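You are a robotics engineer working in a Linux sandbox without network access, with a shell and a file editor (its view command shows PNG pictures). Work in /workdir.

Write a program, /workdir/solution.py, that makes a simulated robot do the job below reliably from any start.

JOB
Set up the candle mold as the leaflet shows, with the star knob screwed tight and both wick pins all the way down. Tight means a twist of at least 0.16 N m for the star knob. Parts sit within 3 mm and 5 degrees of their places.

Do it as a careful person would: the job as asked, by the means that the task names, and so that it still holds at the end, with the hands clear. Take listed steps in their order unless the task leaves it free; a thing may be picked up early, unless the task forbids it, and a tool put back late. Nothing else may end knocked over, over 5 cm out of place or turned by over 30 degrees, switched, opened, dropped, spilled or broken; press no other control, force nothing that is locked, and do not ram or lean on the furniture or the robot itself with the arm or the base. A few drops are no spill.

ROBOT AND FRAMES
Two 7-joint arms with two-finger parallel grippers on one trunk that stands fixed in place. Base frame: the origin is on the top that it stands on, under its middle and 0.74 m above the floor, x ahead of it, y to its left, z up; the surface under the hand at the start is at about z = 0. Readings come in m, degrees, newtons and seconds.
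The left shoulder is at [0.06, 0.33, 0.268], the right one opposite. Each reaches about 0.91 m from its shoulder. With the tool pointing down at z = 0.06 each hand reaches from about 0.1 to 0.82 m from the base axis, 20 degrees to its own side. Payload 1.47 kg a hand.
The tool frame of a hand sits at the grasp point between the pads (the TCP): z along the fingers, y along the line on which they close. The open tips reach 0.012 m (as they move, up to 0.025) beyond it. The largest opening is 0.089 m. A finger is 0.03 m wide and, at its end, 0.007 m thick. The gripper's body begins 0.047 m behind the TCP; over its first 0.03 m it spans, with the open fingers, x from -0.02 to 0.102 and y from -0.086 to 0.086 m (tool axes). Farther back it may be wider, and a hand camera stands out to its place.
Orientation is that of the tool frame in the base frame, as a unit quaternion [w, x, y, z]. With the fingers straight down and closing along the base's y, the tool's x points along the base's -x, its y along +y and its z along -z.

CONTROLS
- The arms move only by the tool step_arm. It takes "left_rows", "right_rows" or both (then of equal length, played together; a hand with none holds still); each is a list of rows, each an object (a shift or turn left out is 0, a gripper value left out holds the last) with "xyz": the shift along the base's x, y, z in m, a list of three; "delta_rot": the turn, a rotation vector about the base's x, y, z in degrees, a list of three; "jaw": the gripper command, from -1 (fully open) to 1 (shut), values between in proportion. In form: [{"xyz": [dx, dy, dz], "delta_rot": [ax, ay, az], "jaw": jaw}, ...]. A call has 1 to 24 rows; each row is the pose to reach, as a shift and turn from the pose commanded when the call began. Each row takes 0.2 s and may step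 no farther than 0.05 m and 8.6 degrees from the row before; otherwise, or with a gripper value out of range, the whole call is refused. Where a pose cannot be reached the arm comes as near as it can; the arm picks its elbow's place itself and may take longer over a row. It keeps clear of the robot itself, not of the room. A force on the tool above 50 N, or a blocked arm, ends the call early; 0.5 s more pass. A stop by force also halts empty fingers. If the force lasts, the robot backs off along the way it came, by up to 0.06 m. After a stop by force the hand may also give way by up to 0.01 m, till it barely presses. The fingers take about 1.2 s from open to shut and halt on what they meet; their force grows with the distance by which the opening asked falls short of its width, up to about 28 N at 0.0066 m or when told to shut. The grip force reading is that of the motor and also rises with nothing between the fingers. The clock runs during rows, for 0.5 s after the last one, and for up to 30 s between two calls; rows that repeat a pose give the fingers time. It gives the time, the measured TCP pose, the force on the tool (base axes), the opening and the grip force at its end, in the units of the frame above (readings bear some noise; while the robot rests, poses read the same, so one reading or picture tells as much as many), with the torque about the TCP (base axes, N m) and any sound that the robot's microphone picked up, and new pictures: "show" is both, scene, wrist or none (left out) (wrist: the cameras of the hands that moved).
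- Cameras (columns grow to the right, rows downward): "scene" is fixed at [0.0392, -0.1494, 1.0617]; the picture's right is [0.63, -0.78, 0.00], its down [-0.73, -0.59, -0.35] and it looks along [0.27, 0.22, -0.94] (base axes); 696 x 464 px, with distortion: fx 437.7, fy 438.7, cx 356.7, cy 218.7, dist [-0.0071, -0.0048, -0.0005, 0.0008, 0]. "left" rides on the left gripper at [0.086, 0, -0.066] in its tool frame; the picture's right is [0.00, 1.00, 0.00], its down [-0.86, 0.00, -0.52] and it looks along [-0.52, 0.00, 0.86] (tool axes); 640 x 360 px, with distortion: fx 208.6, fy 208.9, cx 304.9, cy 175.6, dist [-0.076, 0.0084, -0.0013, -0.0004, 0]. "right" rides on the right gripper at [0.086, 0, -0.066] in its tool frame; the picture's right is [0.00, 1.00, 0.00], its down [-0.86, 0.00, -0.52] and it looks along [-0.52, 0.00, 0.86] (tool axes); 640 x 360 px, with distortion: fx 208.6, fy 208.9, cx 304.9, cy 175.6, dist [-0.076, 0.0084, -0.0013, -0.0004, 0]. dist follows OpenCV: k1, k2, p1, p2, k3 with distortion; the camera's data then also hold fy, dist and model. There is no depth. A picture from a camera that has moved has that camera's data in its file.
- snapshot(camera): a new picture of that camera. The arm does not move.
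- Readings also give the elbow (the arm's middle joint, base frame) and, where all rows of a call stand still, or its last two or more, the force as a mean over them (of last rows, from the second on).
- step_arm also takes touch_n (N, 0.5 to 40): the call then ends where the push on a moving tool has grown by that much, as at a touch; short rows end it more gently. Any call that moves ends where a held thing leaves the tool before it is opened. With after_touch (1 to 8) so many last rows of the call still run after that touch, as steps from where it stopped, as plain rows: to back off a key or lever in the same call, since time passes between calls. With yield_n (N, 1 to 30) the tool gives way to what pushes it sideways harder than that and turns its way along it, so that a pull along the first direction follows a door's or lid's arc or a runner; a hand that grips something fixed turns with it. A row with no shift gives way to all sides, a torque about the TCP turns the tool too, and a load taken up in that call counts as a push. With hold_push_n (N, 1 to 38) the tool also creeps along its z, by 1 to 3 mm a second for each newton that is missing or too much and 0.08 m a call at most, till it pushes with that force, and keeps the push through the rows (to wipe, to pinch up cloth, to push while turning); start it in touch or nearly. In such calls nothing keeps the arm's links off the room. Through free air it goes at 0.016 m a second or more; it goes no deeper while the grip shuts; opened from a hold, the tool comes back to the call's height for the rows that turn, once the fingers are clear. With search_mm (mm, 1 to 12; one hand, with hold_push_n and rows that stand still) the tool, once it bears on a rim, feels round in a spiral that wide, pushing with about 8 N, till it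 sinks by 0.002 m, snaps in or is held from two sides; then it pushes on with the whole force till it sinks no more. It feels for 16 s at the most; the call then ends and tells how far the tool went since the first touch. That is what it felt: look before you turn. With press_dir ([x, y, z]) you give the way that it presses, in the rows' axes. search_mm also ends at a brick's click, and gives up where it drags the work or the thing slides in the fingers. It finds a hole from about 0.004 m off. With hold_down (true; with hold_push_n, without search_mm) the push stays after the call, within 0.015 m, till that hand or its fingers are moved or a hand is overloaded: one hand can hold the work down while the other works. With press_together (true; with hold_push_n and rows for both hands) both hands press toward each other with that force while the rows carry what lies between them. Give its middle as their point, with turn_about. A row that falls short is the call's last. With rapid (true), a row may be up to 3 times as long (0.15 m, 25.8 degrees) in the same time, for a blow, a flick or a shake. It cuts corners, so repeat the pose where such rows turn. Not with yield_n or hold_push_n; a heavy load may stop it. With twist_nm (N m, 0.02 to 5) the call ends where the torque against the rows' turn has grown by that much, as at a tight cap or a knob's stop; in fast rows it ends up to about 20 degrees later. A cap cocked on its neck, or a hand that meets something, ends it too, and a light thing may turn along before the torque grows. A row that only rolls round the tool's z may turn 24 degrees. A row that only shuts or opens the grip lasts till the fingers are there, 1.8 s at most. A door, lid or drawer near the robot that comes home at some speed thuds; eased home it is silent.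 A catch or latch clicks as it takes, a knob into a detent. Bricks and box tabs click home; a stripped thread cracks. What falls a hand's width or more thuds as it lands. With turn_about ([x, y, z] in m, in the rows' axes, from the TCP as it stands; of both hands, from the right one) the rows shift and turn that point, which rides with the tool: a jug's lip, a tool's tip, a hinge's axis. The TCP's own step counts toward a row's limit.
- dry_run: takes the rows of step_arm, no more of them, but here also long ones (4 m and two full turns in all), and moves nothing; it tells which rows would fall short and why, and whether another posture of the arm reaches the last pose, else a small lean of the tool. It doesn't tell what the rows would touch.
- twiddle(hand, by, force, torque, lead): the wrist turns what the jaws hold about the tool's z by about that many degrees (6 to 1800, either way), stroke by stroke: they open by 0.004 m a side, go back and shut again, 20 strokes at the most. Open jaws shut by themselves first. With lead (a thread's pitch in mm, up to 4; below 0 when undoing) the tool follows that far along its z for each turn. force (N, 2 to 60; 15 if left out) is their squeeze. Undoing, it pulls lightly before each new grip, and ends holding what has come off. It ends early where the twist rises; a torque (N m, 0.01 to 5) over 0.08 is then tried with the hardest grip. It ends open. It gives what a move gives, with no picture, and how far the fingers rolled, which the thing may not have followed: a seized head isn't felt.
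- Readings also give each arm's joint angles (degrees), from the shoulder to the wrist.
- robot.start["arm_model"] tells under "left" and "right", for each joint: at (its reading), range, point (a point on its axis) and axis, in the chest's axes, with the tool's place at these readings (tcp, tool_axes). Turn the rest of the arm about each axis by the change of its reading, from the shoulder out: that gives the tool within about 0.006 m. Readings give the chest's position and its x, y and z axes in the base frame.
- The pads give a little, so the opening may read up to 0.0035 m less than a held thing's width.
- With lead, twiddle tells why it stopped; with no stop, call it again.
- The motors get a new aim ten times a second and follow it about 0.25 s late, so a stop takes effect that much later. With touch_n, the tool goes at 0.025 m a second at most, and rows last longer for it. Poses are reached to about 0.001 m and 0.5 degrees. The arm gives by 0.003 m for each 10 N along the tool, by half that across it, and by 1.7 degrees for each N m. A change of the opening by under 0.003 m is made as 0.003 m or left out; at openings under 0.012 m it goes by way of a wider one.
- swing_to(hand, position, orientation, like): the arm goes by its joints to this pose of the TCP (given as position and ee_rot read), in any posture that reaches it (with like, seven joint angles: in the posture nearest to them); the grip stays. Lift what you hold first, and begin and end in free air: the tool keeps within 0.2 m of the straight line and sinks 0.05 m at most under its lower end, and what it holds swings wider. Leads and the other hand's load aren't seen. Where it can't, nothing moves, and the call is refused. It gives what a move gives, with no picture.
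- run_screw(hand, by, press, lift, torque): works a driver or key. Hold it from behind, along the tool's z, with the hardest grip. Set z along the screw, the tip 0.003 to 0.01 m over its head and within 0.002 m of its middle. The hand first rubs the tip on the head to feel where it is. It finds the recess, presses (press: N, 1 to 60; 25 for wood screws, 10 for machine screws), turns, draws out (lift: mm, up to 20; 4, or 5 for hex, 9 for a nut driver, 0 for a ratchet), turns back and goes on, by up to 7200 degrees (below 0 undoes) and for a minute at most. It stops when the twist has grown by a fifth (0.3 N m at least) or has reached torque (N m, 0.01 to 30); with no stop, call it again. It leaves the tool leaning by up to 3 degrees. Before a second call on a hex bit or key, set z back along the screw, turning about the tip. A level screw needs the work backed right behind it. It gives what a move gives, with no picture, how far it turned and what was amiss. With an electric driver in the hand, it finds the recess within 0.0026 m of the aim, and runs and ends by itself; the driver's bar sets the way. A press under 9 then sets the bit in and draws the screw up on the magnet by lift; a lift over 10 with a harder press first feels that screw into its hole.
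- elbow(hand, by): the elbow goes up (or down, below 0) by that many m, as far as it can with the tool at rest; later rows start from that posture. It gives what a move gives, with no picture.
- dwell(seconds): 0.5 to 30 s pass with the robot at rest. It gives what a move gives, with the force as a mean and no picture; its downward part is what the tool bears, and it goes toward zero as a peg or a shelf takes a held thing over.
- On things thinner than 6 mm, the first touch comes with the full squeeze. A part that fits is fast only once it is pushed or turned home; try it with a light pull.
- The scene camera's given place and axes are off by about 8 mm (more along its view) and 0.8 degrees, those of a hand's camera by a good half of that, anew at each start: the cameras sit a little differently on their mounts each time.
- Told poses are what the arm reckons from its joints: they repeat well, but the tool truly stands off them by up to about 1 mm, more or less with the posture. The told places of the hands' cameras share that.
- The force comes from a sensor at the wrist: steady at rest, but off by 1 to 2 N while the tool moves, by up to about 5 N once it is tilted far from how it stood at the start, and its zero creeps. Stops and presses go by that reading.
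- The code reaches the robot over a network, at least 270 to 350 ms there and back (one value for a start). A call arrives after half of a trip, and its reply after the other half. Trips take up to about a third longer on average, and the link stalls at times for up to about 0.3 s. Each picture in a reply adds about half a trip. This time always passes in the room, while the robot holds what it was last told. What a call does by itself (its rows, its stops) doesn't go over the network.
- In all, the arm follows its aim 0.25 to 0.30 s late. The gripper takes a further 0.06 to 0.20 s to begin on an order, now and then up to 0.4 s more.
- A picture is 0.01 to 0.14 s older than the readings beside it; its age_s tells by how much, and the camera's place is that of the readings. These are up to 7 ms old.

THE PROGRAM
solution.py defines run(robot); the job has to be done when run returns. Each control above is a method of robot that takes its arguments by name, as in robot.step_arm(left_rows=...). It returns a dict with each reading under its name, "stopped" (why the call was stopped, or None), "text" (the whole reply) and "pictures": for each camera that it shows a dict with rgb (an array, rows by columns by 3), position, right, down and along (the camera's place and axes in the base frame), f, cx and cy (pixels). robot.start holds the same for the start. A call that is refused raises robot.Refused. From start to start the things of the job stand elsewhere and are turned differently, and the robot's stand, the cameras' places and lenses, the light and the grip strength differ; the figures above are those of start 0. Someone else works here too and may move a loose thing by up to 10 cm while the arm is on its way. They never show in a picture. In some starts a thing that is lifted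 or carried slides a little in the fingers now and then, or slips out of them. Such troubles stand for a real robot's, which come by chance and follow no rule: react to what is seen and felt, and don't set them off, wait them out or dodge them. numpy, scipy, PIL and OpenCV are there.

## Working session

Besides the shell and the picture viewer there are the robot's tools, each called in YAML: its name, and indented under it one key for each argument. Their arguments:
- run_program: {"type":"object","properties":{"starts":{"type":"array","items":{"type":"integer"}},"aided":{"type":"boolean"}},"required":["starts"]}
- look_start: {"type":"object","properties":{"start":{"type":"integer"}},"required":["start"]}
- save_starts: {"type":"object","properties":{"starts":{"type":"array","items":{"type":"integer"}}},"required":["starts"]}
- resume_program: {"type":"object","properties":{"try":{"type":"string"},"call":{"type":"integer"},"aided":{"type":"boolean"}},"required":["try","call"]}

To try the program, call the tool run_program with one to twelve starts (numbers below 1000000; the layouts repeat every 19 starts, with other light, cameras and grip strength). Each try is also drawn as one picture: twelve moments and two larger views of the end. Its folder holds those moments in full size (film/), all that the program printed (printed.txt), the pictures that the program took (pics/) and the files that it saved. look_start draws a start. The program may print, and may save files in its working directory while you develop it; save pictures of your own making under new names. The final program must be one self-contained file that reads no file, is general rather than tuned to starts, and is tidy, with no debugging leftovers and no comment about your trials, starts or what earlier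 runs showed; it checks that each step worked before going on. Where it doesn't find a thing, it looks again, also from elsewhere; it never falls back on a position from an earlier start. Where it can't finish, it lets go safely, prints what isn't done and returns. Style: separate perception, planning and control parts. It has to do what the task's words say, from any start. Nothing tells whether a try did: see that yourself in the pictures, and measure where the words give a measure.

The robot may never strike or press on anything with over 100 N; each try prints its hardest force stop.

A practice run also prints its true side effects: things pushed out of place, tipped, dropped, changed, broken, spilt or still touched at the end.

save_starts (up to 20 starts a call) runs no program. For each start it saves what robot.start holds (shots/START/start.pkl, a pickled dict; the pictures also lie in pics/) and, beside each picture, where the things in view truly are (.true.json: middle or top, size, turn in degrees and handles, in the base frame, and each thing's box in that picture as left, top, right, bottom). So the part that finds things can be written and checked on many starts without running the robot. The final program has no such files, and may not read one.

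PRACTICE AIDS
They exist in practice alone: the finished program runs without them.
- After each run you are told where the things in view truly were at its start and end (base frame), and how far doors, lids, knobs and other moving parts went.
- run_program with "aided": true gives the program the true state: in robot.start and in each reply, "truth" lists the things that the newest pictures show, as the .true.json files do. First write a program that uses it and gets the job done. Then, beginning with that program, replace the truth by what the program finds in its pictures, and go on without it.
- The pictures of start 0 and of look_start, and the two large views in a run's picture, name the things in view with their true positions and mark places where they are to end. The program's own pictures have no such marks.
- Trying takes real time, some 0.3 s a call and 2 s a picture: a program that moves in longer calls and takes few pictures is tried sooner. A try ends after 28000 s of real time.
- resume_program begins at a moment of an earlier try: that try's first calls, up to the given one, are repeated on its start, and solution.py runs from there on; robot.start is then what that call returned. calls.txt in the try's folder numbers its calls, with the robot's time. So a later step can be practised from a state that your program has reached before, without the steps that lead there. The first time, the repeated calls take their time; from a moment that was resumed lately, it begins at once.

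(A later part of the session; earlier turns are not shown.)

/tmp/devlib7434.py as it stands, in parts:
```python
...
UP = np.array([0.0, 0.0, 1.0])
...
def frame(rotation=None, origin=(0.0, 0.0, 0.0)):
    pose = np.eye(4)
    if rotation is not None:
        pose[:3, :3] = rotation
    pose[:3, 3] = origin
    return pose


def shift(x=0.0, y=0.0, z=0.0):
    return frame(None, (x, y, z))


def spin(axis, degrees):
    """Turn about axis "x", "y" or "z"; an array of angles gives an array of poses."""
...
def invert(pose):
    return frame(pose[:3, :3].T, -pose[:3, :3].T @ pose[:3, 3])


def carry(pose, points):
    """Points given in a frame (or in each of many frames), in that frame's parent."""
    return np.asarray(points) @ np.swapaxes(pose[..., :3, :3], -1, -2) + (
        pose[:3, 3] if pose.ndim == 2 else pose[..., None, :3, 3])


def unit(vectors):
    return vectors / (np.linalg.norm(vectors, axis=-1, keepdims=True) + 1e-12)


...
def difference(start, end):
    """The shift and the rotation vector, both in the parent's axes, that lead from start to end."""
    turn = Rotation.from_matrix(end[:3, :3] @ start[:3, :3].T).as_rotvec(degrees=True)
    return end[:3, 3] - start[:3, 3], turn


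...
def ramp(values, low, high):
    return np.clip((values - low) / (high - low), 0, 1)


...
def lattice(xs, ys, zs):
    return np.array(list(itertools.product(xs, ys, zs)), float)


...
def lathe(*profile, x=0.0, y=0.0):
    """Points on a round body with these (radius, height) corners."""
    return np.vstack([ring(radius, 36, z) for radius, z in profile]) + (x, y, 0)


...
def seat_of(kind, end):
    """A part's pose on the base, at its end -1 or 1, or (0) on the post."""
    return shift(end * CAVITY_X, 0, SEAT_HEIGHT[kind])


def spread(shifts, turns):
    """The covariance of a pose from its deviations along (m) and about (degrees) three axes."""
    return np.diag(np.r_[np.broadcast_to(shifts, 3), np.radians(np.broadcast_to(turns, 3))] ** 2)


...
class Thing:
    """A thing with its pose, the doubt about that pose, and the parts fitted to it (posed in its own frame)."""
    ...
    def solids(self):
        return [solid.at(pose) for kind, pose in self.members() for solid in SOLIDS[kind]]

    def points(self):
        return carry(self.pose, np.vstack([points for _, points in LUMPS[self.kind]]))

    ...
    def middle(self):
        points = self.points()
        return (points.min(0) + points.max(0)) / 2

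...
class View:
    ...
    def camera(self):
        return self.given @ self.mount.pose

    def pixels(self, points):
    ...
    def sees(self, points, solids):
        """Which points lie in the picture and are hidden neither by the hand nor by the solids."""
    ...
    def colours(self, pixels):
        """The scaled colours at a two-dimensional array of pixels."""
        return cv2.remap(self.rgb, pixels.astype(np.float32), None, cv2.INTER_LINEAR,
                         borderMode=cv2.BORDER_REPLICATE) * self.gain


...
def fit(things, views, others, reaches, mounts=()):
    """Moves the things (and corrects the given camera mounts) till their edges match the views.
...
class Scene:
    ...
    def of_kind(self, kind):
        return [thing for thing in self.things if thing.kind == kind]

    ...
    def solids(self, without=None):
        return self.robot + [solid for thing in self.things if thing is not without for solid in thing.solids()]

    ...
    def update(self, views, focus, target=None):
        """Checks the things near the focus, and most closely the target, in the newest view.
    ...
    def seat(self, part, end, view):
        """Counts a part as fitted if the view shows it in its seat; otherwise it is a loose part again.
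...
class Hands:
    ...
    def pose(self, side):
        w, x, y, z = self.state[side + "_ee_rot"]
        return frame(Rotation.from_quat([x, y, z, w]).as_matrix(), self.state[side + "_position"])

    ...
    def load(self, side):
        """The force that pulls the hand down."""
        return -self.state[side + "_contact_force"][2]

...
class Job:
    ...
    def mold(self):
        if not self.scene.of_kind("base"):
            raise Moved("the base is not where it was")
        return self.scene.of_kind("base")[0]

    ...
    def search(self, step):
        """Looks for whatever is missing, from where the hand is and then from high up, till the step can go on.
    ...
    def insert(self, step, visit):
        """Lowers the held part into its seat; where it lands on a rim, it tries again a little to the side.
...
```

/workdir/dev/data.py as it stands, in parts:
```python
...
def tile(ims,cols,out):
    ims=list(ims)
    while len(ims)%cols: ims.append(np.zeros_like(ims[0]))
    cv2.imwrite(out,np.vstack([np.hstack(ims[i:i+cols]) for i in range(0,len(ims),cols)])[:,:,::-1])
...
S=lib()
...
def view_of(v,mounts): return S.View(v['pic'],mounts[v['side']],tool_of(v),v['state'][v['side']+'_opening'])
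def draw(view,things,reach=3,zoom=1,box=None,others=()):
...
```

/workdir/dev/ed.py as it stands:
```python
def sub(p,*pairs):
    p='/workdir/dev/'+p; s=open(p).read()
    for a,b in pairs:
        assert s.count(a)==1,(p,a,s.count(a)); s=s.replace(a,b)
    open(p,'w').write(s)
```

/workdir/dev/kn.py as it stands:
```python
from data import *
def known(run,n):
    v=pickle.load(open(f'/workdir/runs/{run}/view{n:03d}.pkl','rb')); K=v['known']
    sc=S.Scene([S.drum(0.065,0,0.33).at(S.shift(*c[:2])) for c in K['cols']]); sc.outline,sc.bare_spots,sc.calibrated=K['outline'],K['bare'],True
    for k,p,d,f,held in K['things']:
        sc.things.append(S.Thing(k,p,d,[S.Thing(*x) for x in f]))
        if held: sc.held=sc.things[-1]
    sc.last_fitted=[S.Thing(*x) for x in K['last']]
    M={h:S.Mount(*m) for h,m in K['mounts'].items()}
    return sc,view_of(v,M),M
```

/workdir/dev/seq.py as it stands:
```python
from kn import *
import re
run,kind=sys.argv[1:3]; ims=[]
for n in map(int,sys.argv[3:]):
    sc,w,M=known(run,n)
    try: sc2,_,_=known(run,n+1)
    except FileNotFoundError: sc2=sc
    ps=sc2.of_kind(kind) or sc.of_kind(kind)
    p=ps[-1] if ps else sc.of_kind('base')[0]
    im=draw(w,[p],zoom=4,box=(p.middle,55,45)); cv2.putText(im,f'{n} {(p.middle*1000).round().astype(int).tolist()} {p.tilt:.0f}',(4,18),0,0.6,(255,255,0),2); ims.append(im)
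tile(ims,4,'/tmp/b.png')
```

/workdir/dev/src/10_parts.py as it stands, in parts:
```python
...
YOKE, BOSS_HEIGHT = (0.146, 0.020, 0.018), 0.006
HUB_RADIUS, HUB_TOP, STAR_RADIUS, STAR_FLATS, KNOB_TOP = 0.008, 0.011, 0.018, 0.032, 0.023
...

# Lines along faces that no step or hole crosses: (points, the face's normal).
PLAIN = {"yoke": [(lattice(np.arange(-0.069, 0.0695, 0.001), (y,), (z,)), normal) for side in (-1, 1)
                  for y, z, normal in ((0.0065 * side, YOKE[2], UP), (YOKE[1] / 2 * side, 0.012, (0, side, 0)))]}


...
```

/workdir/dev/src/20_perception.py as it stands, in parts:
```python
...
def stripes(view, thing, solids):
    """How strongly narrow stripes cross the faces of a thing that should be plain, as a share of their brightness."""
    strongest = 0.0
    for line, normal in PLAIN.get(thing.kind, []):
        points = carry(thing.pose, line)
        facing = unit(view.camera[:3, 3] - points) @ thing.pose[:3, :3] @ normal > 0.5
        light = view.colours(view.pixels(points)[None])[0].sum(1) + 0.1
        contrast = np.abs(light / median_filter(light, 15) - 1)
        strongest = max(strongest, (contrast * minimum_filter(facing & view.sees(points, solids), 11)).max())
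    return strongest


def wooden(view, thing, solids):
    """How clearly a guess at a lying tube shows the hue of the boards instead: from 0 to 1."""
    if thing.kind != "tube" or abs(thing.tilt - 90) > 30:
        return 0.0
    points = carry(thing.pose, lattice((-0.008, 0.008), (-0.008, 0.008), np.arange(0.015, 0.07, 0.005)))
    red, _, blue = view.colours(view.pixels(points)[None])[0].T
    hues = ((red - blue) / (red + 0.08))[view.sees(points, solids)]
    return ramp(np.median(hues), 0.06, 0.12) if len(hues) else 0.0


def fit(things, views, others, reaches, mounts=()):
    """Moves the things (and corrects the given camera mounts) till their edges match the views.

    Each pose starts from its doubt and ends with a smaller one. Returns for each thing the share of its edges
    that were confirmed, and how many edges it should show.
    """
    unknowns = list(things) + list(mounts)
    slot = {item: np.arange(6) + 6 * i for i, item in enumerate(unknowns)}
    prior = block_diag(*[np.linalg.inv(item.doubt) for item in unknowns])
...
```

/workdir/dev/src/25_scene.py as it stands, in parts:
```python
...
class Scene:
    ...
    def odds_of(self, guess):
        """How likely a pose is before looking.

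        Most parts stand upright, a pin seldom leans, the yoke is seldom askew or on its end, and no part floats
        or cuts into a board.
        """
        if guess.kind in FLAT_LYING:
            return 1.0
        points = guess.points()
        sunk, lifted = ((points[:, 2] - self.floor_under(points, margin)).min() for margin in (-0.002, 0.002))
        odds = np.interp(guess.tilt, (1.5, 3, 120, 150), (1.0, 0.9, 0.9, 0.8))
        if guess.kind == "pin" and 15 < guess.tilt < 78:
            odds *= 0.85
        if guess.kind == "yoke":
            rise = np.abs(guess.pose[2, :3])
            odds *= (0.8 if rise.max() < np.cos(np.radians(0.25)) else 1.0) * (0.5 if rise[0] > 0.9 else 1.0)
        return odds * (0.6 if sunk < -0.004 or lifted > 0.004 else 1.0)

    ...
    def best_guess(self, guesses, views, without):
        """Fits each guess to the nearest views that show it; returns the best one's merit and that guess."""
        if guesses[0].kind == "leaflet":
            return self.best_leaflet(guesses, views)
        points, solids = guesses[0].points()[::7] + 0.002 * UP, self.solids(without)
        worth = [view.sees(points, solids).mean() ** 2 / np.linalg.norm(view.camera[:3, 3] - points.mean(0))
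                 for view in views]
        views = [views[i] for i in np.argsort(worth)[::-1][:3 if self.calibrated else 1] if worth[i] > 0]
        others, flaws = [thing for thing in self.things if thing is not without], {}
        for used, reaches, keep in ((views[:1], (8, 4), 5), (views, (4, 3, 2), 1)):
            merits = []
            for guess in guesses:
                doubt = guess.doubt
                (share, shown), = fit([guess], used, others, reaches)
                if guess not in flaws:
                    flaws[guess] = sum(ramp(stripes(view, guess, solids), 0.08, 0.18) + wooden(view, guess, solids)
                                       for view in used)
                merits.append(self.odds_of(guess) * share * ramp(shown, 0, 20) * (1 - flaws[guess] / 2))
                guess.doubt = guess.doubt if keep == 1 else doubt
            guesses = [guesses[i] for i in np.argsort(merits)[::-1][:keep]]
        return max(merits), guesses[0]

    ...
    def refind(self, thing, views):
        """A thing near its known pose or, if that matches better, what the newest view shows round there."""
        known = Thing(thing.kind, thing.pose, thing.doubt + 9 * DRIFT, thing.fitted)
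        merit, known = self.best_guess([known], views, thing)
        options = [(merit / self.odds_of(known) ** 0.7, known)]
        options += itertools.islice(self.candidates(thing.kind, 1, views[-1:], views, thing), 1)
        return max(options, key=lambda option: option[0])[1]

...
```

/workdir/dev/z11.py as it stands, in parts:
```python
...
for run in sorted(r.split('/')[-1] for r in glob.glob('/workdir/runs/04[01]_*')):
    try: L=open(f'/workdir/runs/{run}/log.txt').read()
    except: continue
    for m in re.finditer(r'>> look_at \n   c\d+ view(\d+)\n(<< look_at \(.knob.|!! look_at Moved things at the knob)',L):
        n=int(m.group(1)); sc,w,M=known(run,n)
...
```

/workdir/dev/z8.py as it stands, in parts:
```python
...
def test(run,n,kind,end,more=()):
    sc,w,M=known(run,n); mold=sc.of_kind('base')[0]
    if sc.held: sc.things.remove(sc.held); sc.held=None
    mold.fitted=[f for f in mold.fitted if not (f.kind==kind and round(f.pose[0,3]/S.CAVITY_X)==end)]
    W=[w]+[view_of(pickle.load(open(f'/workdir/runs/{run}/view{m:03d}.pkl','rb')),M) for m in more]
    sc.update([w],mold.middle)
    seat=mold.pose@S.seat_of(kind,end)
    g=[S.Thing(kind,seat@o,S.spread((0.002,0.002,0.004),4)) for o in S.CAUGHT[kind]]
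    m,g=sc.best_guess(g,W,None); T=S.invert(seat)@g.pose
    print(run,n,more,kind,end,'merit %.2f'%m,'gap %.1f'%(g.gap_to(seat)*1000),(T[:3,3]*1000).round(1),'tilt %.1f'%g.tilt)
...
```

View /tmp/b.png

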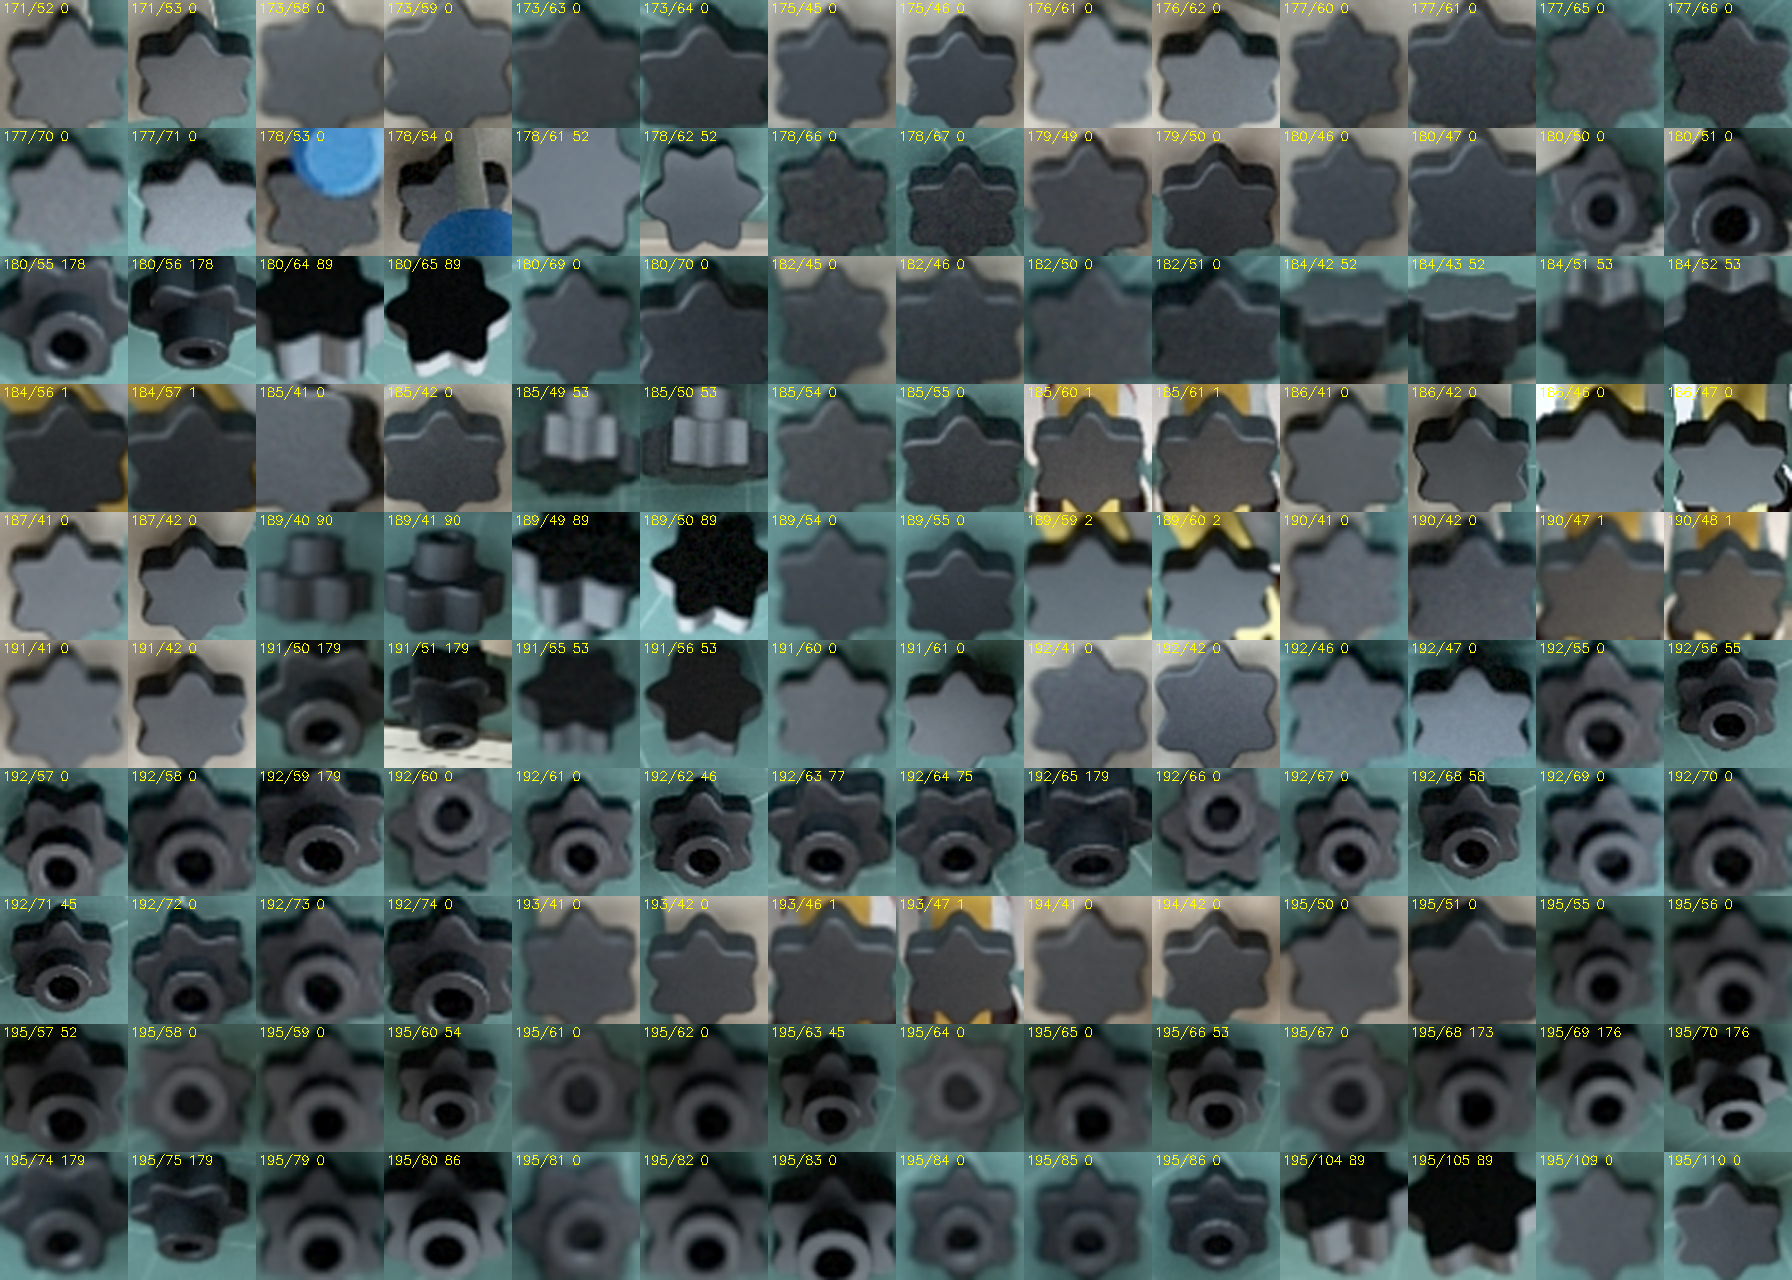

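```bash
cd /workdir/dev; cat > z12.py <<'E'
from kn import *
rows=pickle.load(open('/tmp/knobrows.pkl','rb'))
over=lambda r,n:(r[-3:]=='192' and n>=55) or (r[-3:]=='195' and 55<=n<=86) or (r[-3:]=='180' and 50<=n<=56) or (r[-3:]=='191' and n in(50,51))
disc=S.lathe((0.003,0),(0.006,0),(0.009,0))[::3]
def uneven(w,t,solids,z):
    P=S.carry(t.pose,disc*(1 if z else 0.75)+z*S.UP); ok=w.sees(P+0.002*S.unit(w.camera[:3,3]-P),solids)
    l=w.colours(w.pixels(P)[None])[0].sum(1)[ok]
    return np.std(l)/(l.mean()+0.3) if len(l)>8 else np.nan
out=[]
for run,n in rows:
    sc,w,M=known(run,n); sc2,_,_=known(run,n+1)
    k=sc.of_kind('knob')[0] if not sc2.of_kind('knob') or sc2.held else sc2.of_kind('knob')[0]
    old=sc.of_kind('knob')[0]; sol=sc.solids(old); oth=[t for t in sc.things if t is not old]
    if not over(run,n) and k.tilt>5:
        f=k.pose[:3,2]@S.unit(w.camera[:3,3]-k.middle); print('tilted',run[-3:],n,round(k.tilt),'%.2f %.3f'%(f,uneven(w,k,sol,S.KNOB_TOP if f>0 else 0))); continue
    floor=k.points()[:,2].min(); res=[]
    for flip in (0,180):
        gs=[S.Thing('knob',S.shift(*k.middle[:2],floor+(S.KNOB_TOP if flip else 0))@S.spin('z',a)@S.spin('y',flip),S.spread((0.012,0.012,0.0003),(0.1,0.1,7))) for a in (0,20,40)]
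        sh=[S.fit([g],[w],oth,(8,4,4,3,2))[0][0] for g in gs]; g=gs[int(np.argmax(sh))]
        res+= [max(sh),uneven(w,g,sol,0 if flip else S.KNOB_TOP)]
    out.append([over(run,n)]+res)
out=np.array(out)
for o in (0,1):
    x=out[out[:,0]==o]; print('overturned' if o else 'upright',len(x))
    for i,name in enumerate(('share up','uneven up','share over','uneven over'),1): print('  ',name,np.nanpercentile(x[:,i],[0,5,25,50,75,95,100]).round(3))
    print('   ratio over/up',np.percentile(x[:,3]/x[:,1],[0,5,25,50,75,95,100]).round(2))
E
OMP_NUM_THREADS=1 python3 z12.py
```

```text
tilted 178 61 52 0.98 0.015
tilted 178 62 52 0.96 0.049
tilted 180 64 89 0.65 0.035
tilted 180 65 89 0.93 0.047
tilted 184 42 52 0.49 0.037
tilted 184 43 52 0.41 0.029
tilted 184 51 53 0.74 0.039
tilted 184 52 53 0.82 0.051
tilted 185 49 53 0.39 0.066
tilted 185 50 53 0.23 0.046
tilted 189 40 90 -0.22 0.132
tilted 189 41 90 -0.36 0.367
tilted 189 49 89 0.64 0.074
tilted 189 50 89 0.92 0.101
tilted 191 55 53 0.83 0.048
tilted 191 56 53 0.92 0.034
tilted 195 104 89 0.65 0.045
tilted 195 105 89 0.91 0.047
upright 70
   share up [0.392 0.658 0.813 0.86  0.932 0.968 0.98 ]
   uneven up [0.016 0.019 0.029 0.04  0.054 0.066 0.074]
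   share over [0.304 0.428 0.522 0.623 0.718 0.813 0.838]
   uneven over [0.012 0.014 0.022 0.031 0.045 0.059 0.183]
   ratio over/up [0.48 0.57 0.65 0.73 0.82 0.9  0.99]
overturned 52
   share up [0.34  0.378 0.521 0.708 0.787 0.917 0.935]
   uneven up [0.29  0.32  0.418 0.476 0.541 0.67  0.812]
   share over [0.468 0.637 0.782 0.825 0.888 0.921 0.954]
   uneven over [0.359 0.392 0.513 0.616 0.686 0.756 0.839]
   ratio over/up [0.86 0.98 1.1  1.16 1.51 2.11 2.41]
```

```bash
cd /workdir/dev; cat > /tmp/e3.py <<'E'
import sys; sys.path.insert(0,'/workdir/dev')
from ed import sub
sub('src/20_perception.py',
('''    """How strongly narrow stripes cross the faces of a thing that should be plain, as a share of their brightness."""
    strongest = 0.0
    for line, normal in PLAIN.get(thing.kind, []):''','''    """How clearly narrow stripes cross the faces of a guess at the yoke that should be plain: from 0 to 1."""
    strongest = 0.0
    for line, normal in PLAIN_ON_YOKE:'''),
('''    return strongest
''','''    return ramp(strongest, 0.08, 0.18)


def bore(view, thing, solids):
    """How clearly a guess at the knob shows the hub and its bore where the plain top should be: from 0 to 1."""
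    points = carry(thing.pose, lathe(*((radius, KNOB_TOP) for radius in (0.003, 0.006, 0.009))))
    light = view.colours(view.pixels(points)[None])[0].sum(1)[view.sees(points, solids)]
    facing = thing.pose[:3, 2] @ unit(view.camera[:3, 3] - thing.middle) > 0.5
    return ramp(light.std() / (light.mean() + 0.3), 0.15, 0.28) if facing and len(light) > 24 else 0.0
'''),
('''    if thing.kind != "tube" or abs(thing.tilt - 90) > 30:''','''    if abs(thing.tilt - 90) > 30:'''),
('''def fit(things, views, others''','''FLAWS = {"yoke": stripes, "knob": bore, "tube": wooden}


def fit(things, views, others'''))
sub('src/10_parts.py',
('''# Lines along faces that no step or hole crosses: (points, the face's normal).
PLAIN = {"yoke": [(lattice(np.arange(-0.069, 0.0695, 0.001), (y,), (z,)), normal) for side in (-1, 1)
                  for y, z, normal in ((0.0065 * side, YOKE[2], UP), (YOKE[1] / 2 * side, 0.012, (0, side, 0)))]}
''','''# Lines along the yoke's faces that no step or hole crosses: (points, the face's normal).
PLAIN_ON_YOKE = [(lattice(np.arange(-0.069, 0.0695, 0.001), (y,), (z,)), normal) for side in (-1, 1)
                 for y, z, normal in ((0.0065 * side, YOKE[2], UP), (YOKE[1] / 2 * side, 0.012, (0, side, 0)))]
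'''))
sub('src/25_scene.py',
('''                    flaws[guess] = sum(ramp(stripes(view, guess, solids), 0.08, 0.18) + wooden(view, guess, solids)
                                       for view in used)
''','''                    flaws[guess] = sum(FLAWS[guess.kind](view, guess, solids) for view in used if guess.kind in FLAWS)
'''),
('''(1.0, 0.9, 0.9, 0.8))''','''(1.0, 0.9, 0.9, 0.9 if guess.kind == "knob" else 0.8))'''))
E
python3 /tmp/e3.py; cat > z13.py <<'E'
from kn import *
rows=pickle.load(open('/tmp/knobrows.pkl','rb'))
over=lambda r,n:(r[-3:]=='192' and n>=55) or (r[-3:]=='195' and 55<=n<=86) or (r[-3:]=='180' and 50<=n<=56) or (r[-3:]=='191' and n in(50,51))
bad=0
for run,n in rows:
    sc,w,M=known(run,n); sc2,_,_=known(run,n+1); old=sc.of_kind('knob')[0]
    k=old if not sc2.of_kind('knob') or sc2.held else sc2.of_kind('knob')[0]
    g=sc.refind(old,[w]); want=180 if over(run,n) else k.tilt
    if abs(g.tilt-want)>8: bad+=1; print(run,n,'had',round(old.tilt),'want',round(want),'got',round(g.tilt))
print(bad,len(rows))
E
OMP_NUM_THREADS=1 python3 z13.py; grep -A400 "## DROP yoke" ../runs/041_start188/log.txt | grep  "view[0-9]*\|>> take\|<< search\|!! fetch" | sed 's/ *c[0-9]* view//' | cut -c1-100 | tr '\n' ' '
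```

```text
040_start178 62 had 52 want 52 got 76
041_start192 56 had 0 want 180 got 95
041_start192 62 had 0 want 180 got 48
041_start192 71 had 0 want 180 got 98
041_start192 74 had 0 want 180 got 95
041_start195 57 had 0 want 180 got 102
041_start195 60 had 0 want 180 got 105
041_start195 80 had 0 want 180 got 98
041_start195 83 had 0 want 180 got 100
041_start195 86 had 0 want 180 got 88
10 140
39 40 41 42 43 44 45 46 47 48 49 50 << search [('base', [476.0, -52.0, 68.0], 0), [('yoke', 0)]] 51 << search [('base', [477.0, -53.0, 68.0], 0), ('yoke', [476.0, -49.0, 119.0], 6), [('yoke', 0)]] >> take ('yo:r10', 2.9) 52 !! fetch Stuck no way was found to take the yoke 53 54 55 56 57 58 59 60 61 62 63 << search [('base', [476.0, -52.0, 68.0], 0), [('yoke', 0)]] 64 << search [('base', [477.0, -53.0, 68.0], 0), ('yoke', [476.0, -49.0, 120.0], 6), [('yoke', 0)]] >> take ('yo:r10', 2.7) 65 >> take ('yo:r0', 3.0) 66 67 68 69 70 71 72 73 74 75 76 77 78 79 80 81 82 
```

```bash
cd /workdir/dev; export OMP_NUM_THREADS=1; sed -i 's/box=(p.middle,55,45)/box=(p.middle,int(__import__("os").environ.get("W",55)),int(__import__("os").environ.get("H",45)))/; s/zoom=4/zoom=int(__import__("os").environ.get("Z",4))/' seq.py; W=115 H=95 Z=2 python3 seq.py 041_start188 yoke 39 40 41 42 43 44 51 52 65 66 67 68 69 70 71 72; grep -A400 "take ('yo:r0', 3.0)" ../runs/041_start188/log.txt | cut -c1-170 | head -90
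```

```text
>> take ('yo:r0', 3.0)
   c185 t417 swing r   -> [478.3, -37.3, 199.6] F[-0.1, 0.1, 0.0] Tz-0.01 op37.9/0 
>> look_at 
   c186 view66
<< look_at ('yoke', None, 0.43)
   c187 t420 step_ r 1x xyz=[0.0, 0.0, -15.0]  -> [478.4, -36.8, 183.4] F[-0.2, 0.1, 0.0] Tz-0.01 op37.9/0 
>> look_at 
   c188 view67
<< look_at ('yoke', None, 0.43)
   c189 t424 step_ r 6x xyz=[-1.6, -7.1, -38.6] delta_rot=[0.11, 1.52, -0.63] {'touch_n': 5} -> [476.1, -44.2, 145.5] F[-0.3, 0.3, 0.0] Tz0.0 op37.9/0 
   c190 t426 step_ r 1x jaw=1.0  -> [476.2, -44.6, 145.1] F[0.0, -1.5, 0.6] Tz0.0 op22.3/28 
   c191 t427 step_ r 2x xyz=[0.0, 0.0, 44.2] delta_rot=[-0.11, -1.52, 0.63]  -> [476.3, -43.9, 188.7] F[-0.2, 0.6, -1.6] Tz-0.01 op22.3/28 
   c192 view68
>> check_hold 
<< check_hold (None, [0.42, 0.47, 0.47, 0.5])
>> deliver 
   c193 t429 swing r   -> [476.3, -53.9, 175.4] F[-0.1, 0.0, -1.2] Tz-0.01 op22.3/28 
>> insert 
>> sight 
>> look_at 
   c194 view69
>> check_hold 
<< check_hold (None, [0.38, 0.4, 0.38, 0.42])
<< look_at ('base', None, 0.74)
<< sight ([475.5, -52.6, 128.2], [-0.4, 0.4, 29.2])
   c195 t431 step_ r 2x xyz=[-0.9, 0.5, -18.0] delta_rot=[-0.02, 0.03, -0.39]  -> [475.4, -52.9, 157.2] F[0.0, 0.2, -1.1] Tz0.0 op22.3/28 
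>> sight 
>> look_at 
   c196 view70
>> check_hold 
<< check_hold (None, [0.38, 0.4, 0.41, 0.41])
<< look_at ('base', None, 0.73)
<< sight ([475.6, -52.2, 128.1], [-0.4, 0.5, 29.1])
   c197 t433 step_ r 1x xyz=[0.1, 0.4, -7.0] delta_rot=[-0.01, -0.01, -0.07]  -> [476.1, -51.5, 152.9] F[-1.1, 1.1, 3.8] Tz-0.01 op22.3/28 
>> lower 
   c198 t435 step_ r 21x xyz=[0.0, 0.0, -26.8] {'touch_n': 3} -> [474.7, -50.3, 150.9] F[-1.4, 1.6, -0.9] Tz-0.02 op22.3/28 stopped in row 4 (right hand): the force on th
   c199 t436 step_ r 3x xyz=[0.0, 0.0, 0.0] {'hold_push_n': 5} -> [475.1, -50.0, 150.4] F[-2.4, 4.3, 1.5] Tz-0.02 op22.3/28 
<< lower 22.3
   c200 t438 step_ r 1x xyz=[0.5, -2.2, 6.9] delta_rot=[-0.53, 0.13, -0.34]  -> [475.9, -54.4, 154.6] F[-0.3, 0.4, -0.1] Tz-0.01 op22.3/28 
>> sight 
>> look_at 
   c201 view71
>> check_hold 
<< check_hold (None, [0.39, 0.39, 0.41, 0.4])
<< look_at ('base', None, 0.73)
<< sight ([475.6, -52.6, 128.0], [-0.4, 0.6, 29.1])
   c202 t440 step_ r 1x xyz=[-1.5, 1.9, -4.4] delta_rot=[0.71, -0.14, 0.27]  -> [474.3, -50.6, 150.8] F[0.0, 2.8, 0.5] Tz-0.01 op22.3/28 
>> lower 
   c203 t442 step_ r 20x xyz=[0.0, 0.0, -24.8] {'touch_n': 3} -> [474.1, -50.2, 146.2] F[-0.8, 2.7, -1.7] Tz0.0 op22.3/28 stopped in row 5 (right hand): the force on the 
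   c204 t443 step_ r 3x xyz=[0.0, 0.0, 0.0] {'hold_push_n': 5} -> [474.2, -50.6, 145.1] F[-2.5, 2.0, 4.6] Tz-0.02 op22.3/28 
   c205 t445 step_ r 20x xyz=[0.0, 0.0, -19.1] {'touch_n': 3} -> [474.2, -50.8, 145.1] F[0.0, 3.9, -0.3] Tz0.0 op22.3/28 stopped in row 3 (right hand): the force on the t
   c206 t446 step_ r 3x xyz=[0.0, 0.0, 0.0] {'hold_push_n': 5} -> [474.2, -50.8, 145.1] F[-2.5, 2.3, 5.0] Tz-0.01 op22.3/28 
<< lower 17.1
   c207 t447 step_ r 1x xyz=[0.2, -1.7, 12.1] delta_rot=[-0.66, 0.01, 0.15]  -> [474.5, -54.9, 154.5] F[-0.6, 0.6, 0.0] Tz-0.01 op22.3/28 
>> sight 
>> look_at 
   c208 view72
>> check_hold 
<< check_hold (None, [0.37, 0.38, 0.39, 0.35])
<< look_at ('base', None, 0.71)
<< sight ([475.5, -53.1, 127.9], [-0.4, 0.7, 29.0])
   c209 t449 step_ r 1x xyz=[2.2, 1.8, -4.4] delta_rot=[0.47, -0.18, 0.05]  -> [476.8, -50.6, 152.2] F[-1.4, 1.0, 3.9] Tz-0.01 op22.3/28 
>> lower 
   c210 t451 step_ r 21x xyz=[0.0, 0.0, -26.3] {'touch_n': 3} -> [475.9, -49.6, 150.5] F[-1.7, 2.0, -0.9] Tz-0.02 op22.3/28 stopped in row 4 (right hand): the force on th
   c211 t452 step_ r 3x xyz=[0.0, 0.0, 0.0] {'hold_push_n': 5} -> [476.2, -49.5, 150.7] F[-4.6, 2.9, 4.2] Tz-0.03 op22.3/28 
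<< lower 22.8
   c212 t453 step_ r 1x xyz=[0.5, -3.6, 6.4] delta_rot=[-0.33, -0.04, -0.29]  -> [478.5, -56.5, 154.8] F[0.1, 0.5, 2.2] Tz-0.02 op22.3/28 
>> sight 
>> look_at 
   c213 view73
>> check_hold 
<< check_hold (None, [0.38, 0.42, 0.42, 0.44])
<< look_at ('base', None, 0.69)
<< sight ([476.2, -53.1, 128.0], [-0.4, 0.6, 29.0])
   c214 t455 step_ r 1x xyz=[-2.4, 2.2, -4.6] delta_rot=[0.16, 0.06, 0.32]  -> [476.1, -51.8, 153.0] F[-0.7, 1.9, 5.5] Tz-0.01 op22.3/28 
>> lower 
   c215 t457 step_ r 21x xyz=[0.0, 0.0, -27.0] {'touch_n': 3} -> [475.2, -51.7, 153.0] F[-0.3, 1.6, 1.2] Tz-0.01 op22.3/27 stopped in row 3 (right hand): the force on the
   c216 t458 step_ r 3x xyz=[0.0, 0.0, 0.0] {'hold_push_n': 5} -> [475.2, -52.8, 153.3] F[-0.4, 2.0, 3.0] Tz-0.01 op22.3/28 
<< lower 25.3
   c217 t459 step_ r 1x xyz=[0.9, -1.5, 3.9] delta_rot=[0.17, 0.29, -0.37]  -> [476.3, -55.0, 154.6] F[0.1, 1.1, 0.3] Tz-0.01 op22.3/28 
>> sight 
>> look_at 
   c218 view74
>> check_hold 
<< check_hold (None, [0.38, 0.41, 0.41, 0.41])
<< look_at ('base', None, 0.71)
<< sight ([476.0, -52.8, 128.0], [-0.4, 0.4, 28.9])
   c219 t461 step_ r 1x xyz=[-0.3, 3.4, -4.4] delta_rot=[0.02, -0.5, 0.43]  -> [474.7, -50.4, 150.8] F[-1.6, 2.8, 0.7] Tz0.0 op22.3/28 
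>> lower 
   c220 t463 step_ r 20x xyz=[0.0, 0.0, -24.8] {'touch_n': 3} -> [474.7, -50.3, 145.2] F[-2.1, 2.1, 0.7] Tz-0.01 op22.3/28 stopped in row 6 (right hand): the force on the
```

View /tmp/b.png

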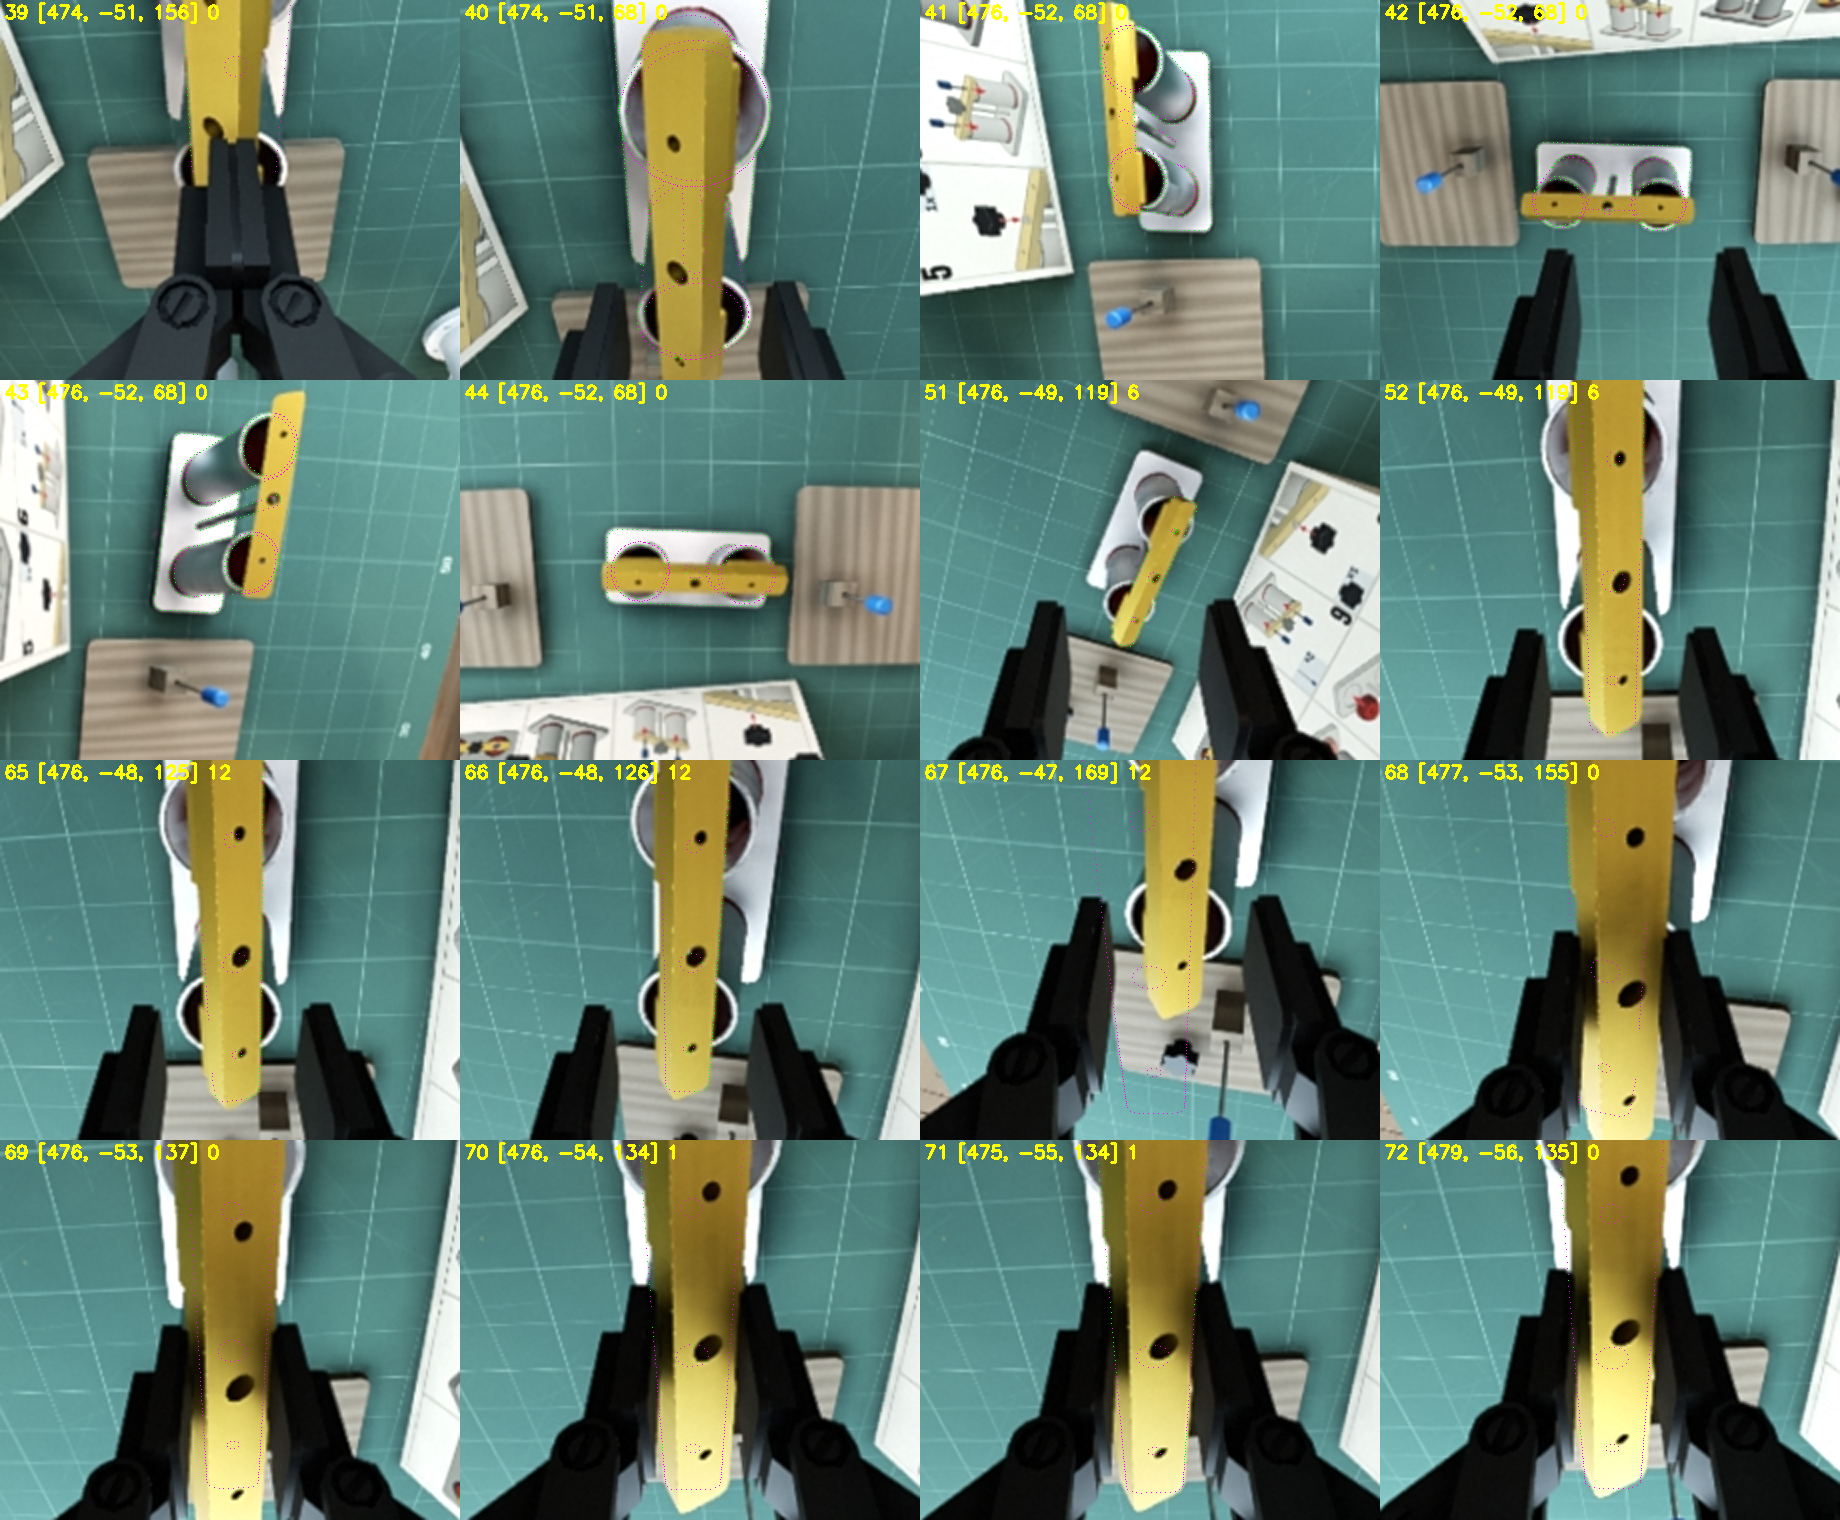

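```bash
cd /workdir/dev; export OMP_NUM_THREADS=1; cat > /tmp/b.py <<'E'
import sys; sys.path.insert(0,'/workdir/dev')
from kn import *
import re
def views(run,ns):
    sc,w,M=known(run,ns[0]); return sc,[view_of(pickle.load(open(f'/workdir/runs/{run}/view{m:03d}.pkl','rb')),M) for m in ns]
sc,W=views('041_start188',[40,41,42,43,44]); mold=sc.of_kind('base')[0]; sc.update(W[:1],mold.middle); seat=mold.pose@S.seat_of('yoke',0)
for r in (-25,25):
    g=S.Thing('yoke',seat@S.shift(z=0.018)@S.spin('x',r),S.spread(0.004,8)); print(S.fit([g],W,sc.things,(8,5,3,2)),(S.invert(seat)@g.pose)[:3,3],S.difference(S.frame(),S.invert(seat)@g.pose)[1])
ims=[]
for run,kind,c in (('041_start193','pin',(0.56,-0.035,0.06)),('041_start194','knob',(0.463,-0.1,0.02))):
    L=open(f'/workdir/runs/{run}/log.txt').read(); n=int(re.search(r'view(\d+)',L[L.index('## DROP '+kind):]).group(1))+1
    print(run,n); sc,W=views(run,list(range(n,n+6)))
    for w in W: ims.append(draw(w,[],zoom=3,box=(np.array(c),75,60)))
tile(ims,4,'/tmp/b.png')
E
python3 /tmp/b.py
```

```text
[(np.float64(0.884803071843382), 622)] [-0.0001 -0.0046  0.0158] [-38.0807  -1.5375  -0.149 ]
[(np.float64(0.5384710529090541), 640)] [-0.      0.0083  0.0168] [40.3333 -1.7063  1.0596]
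041_start193 62
041_start194 45
```

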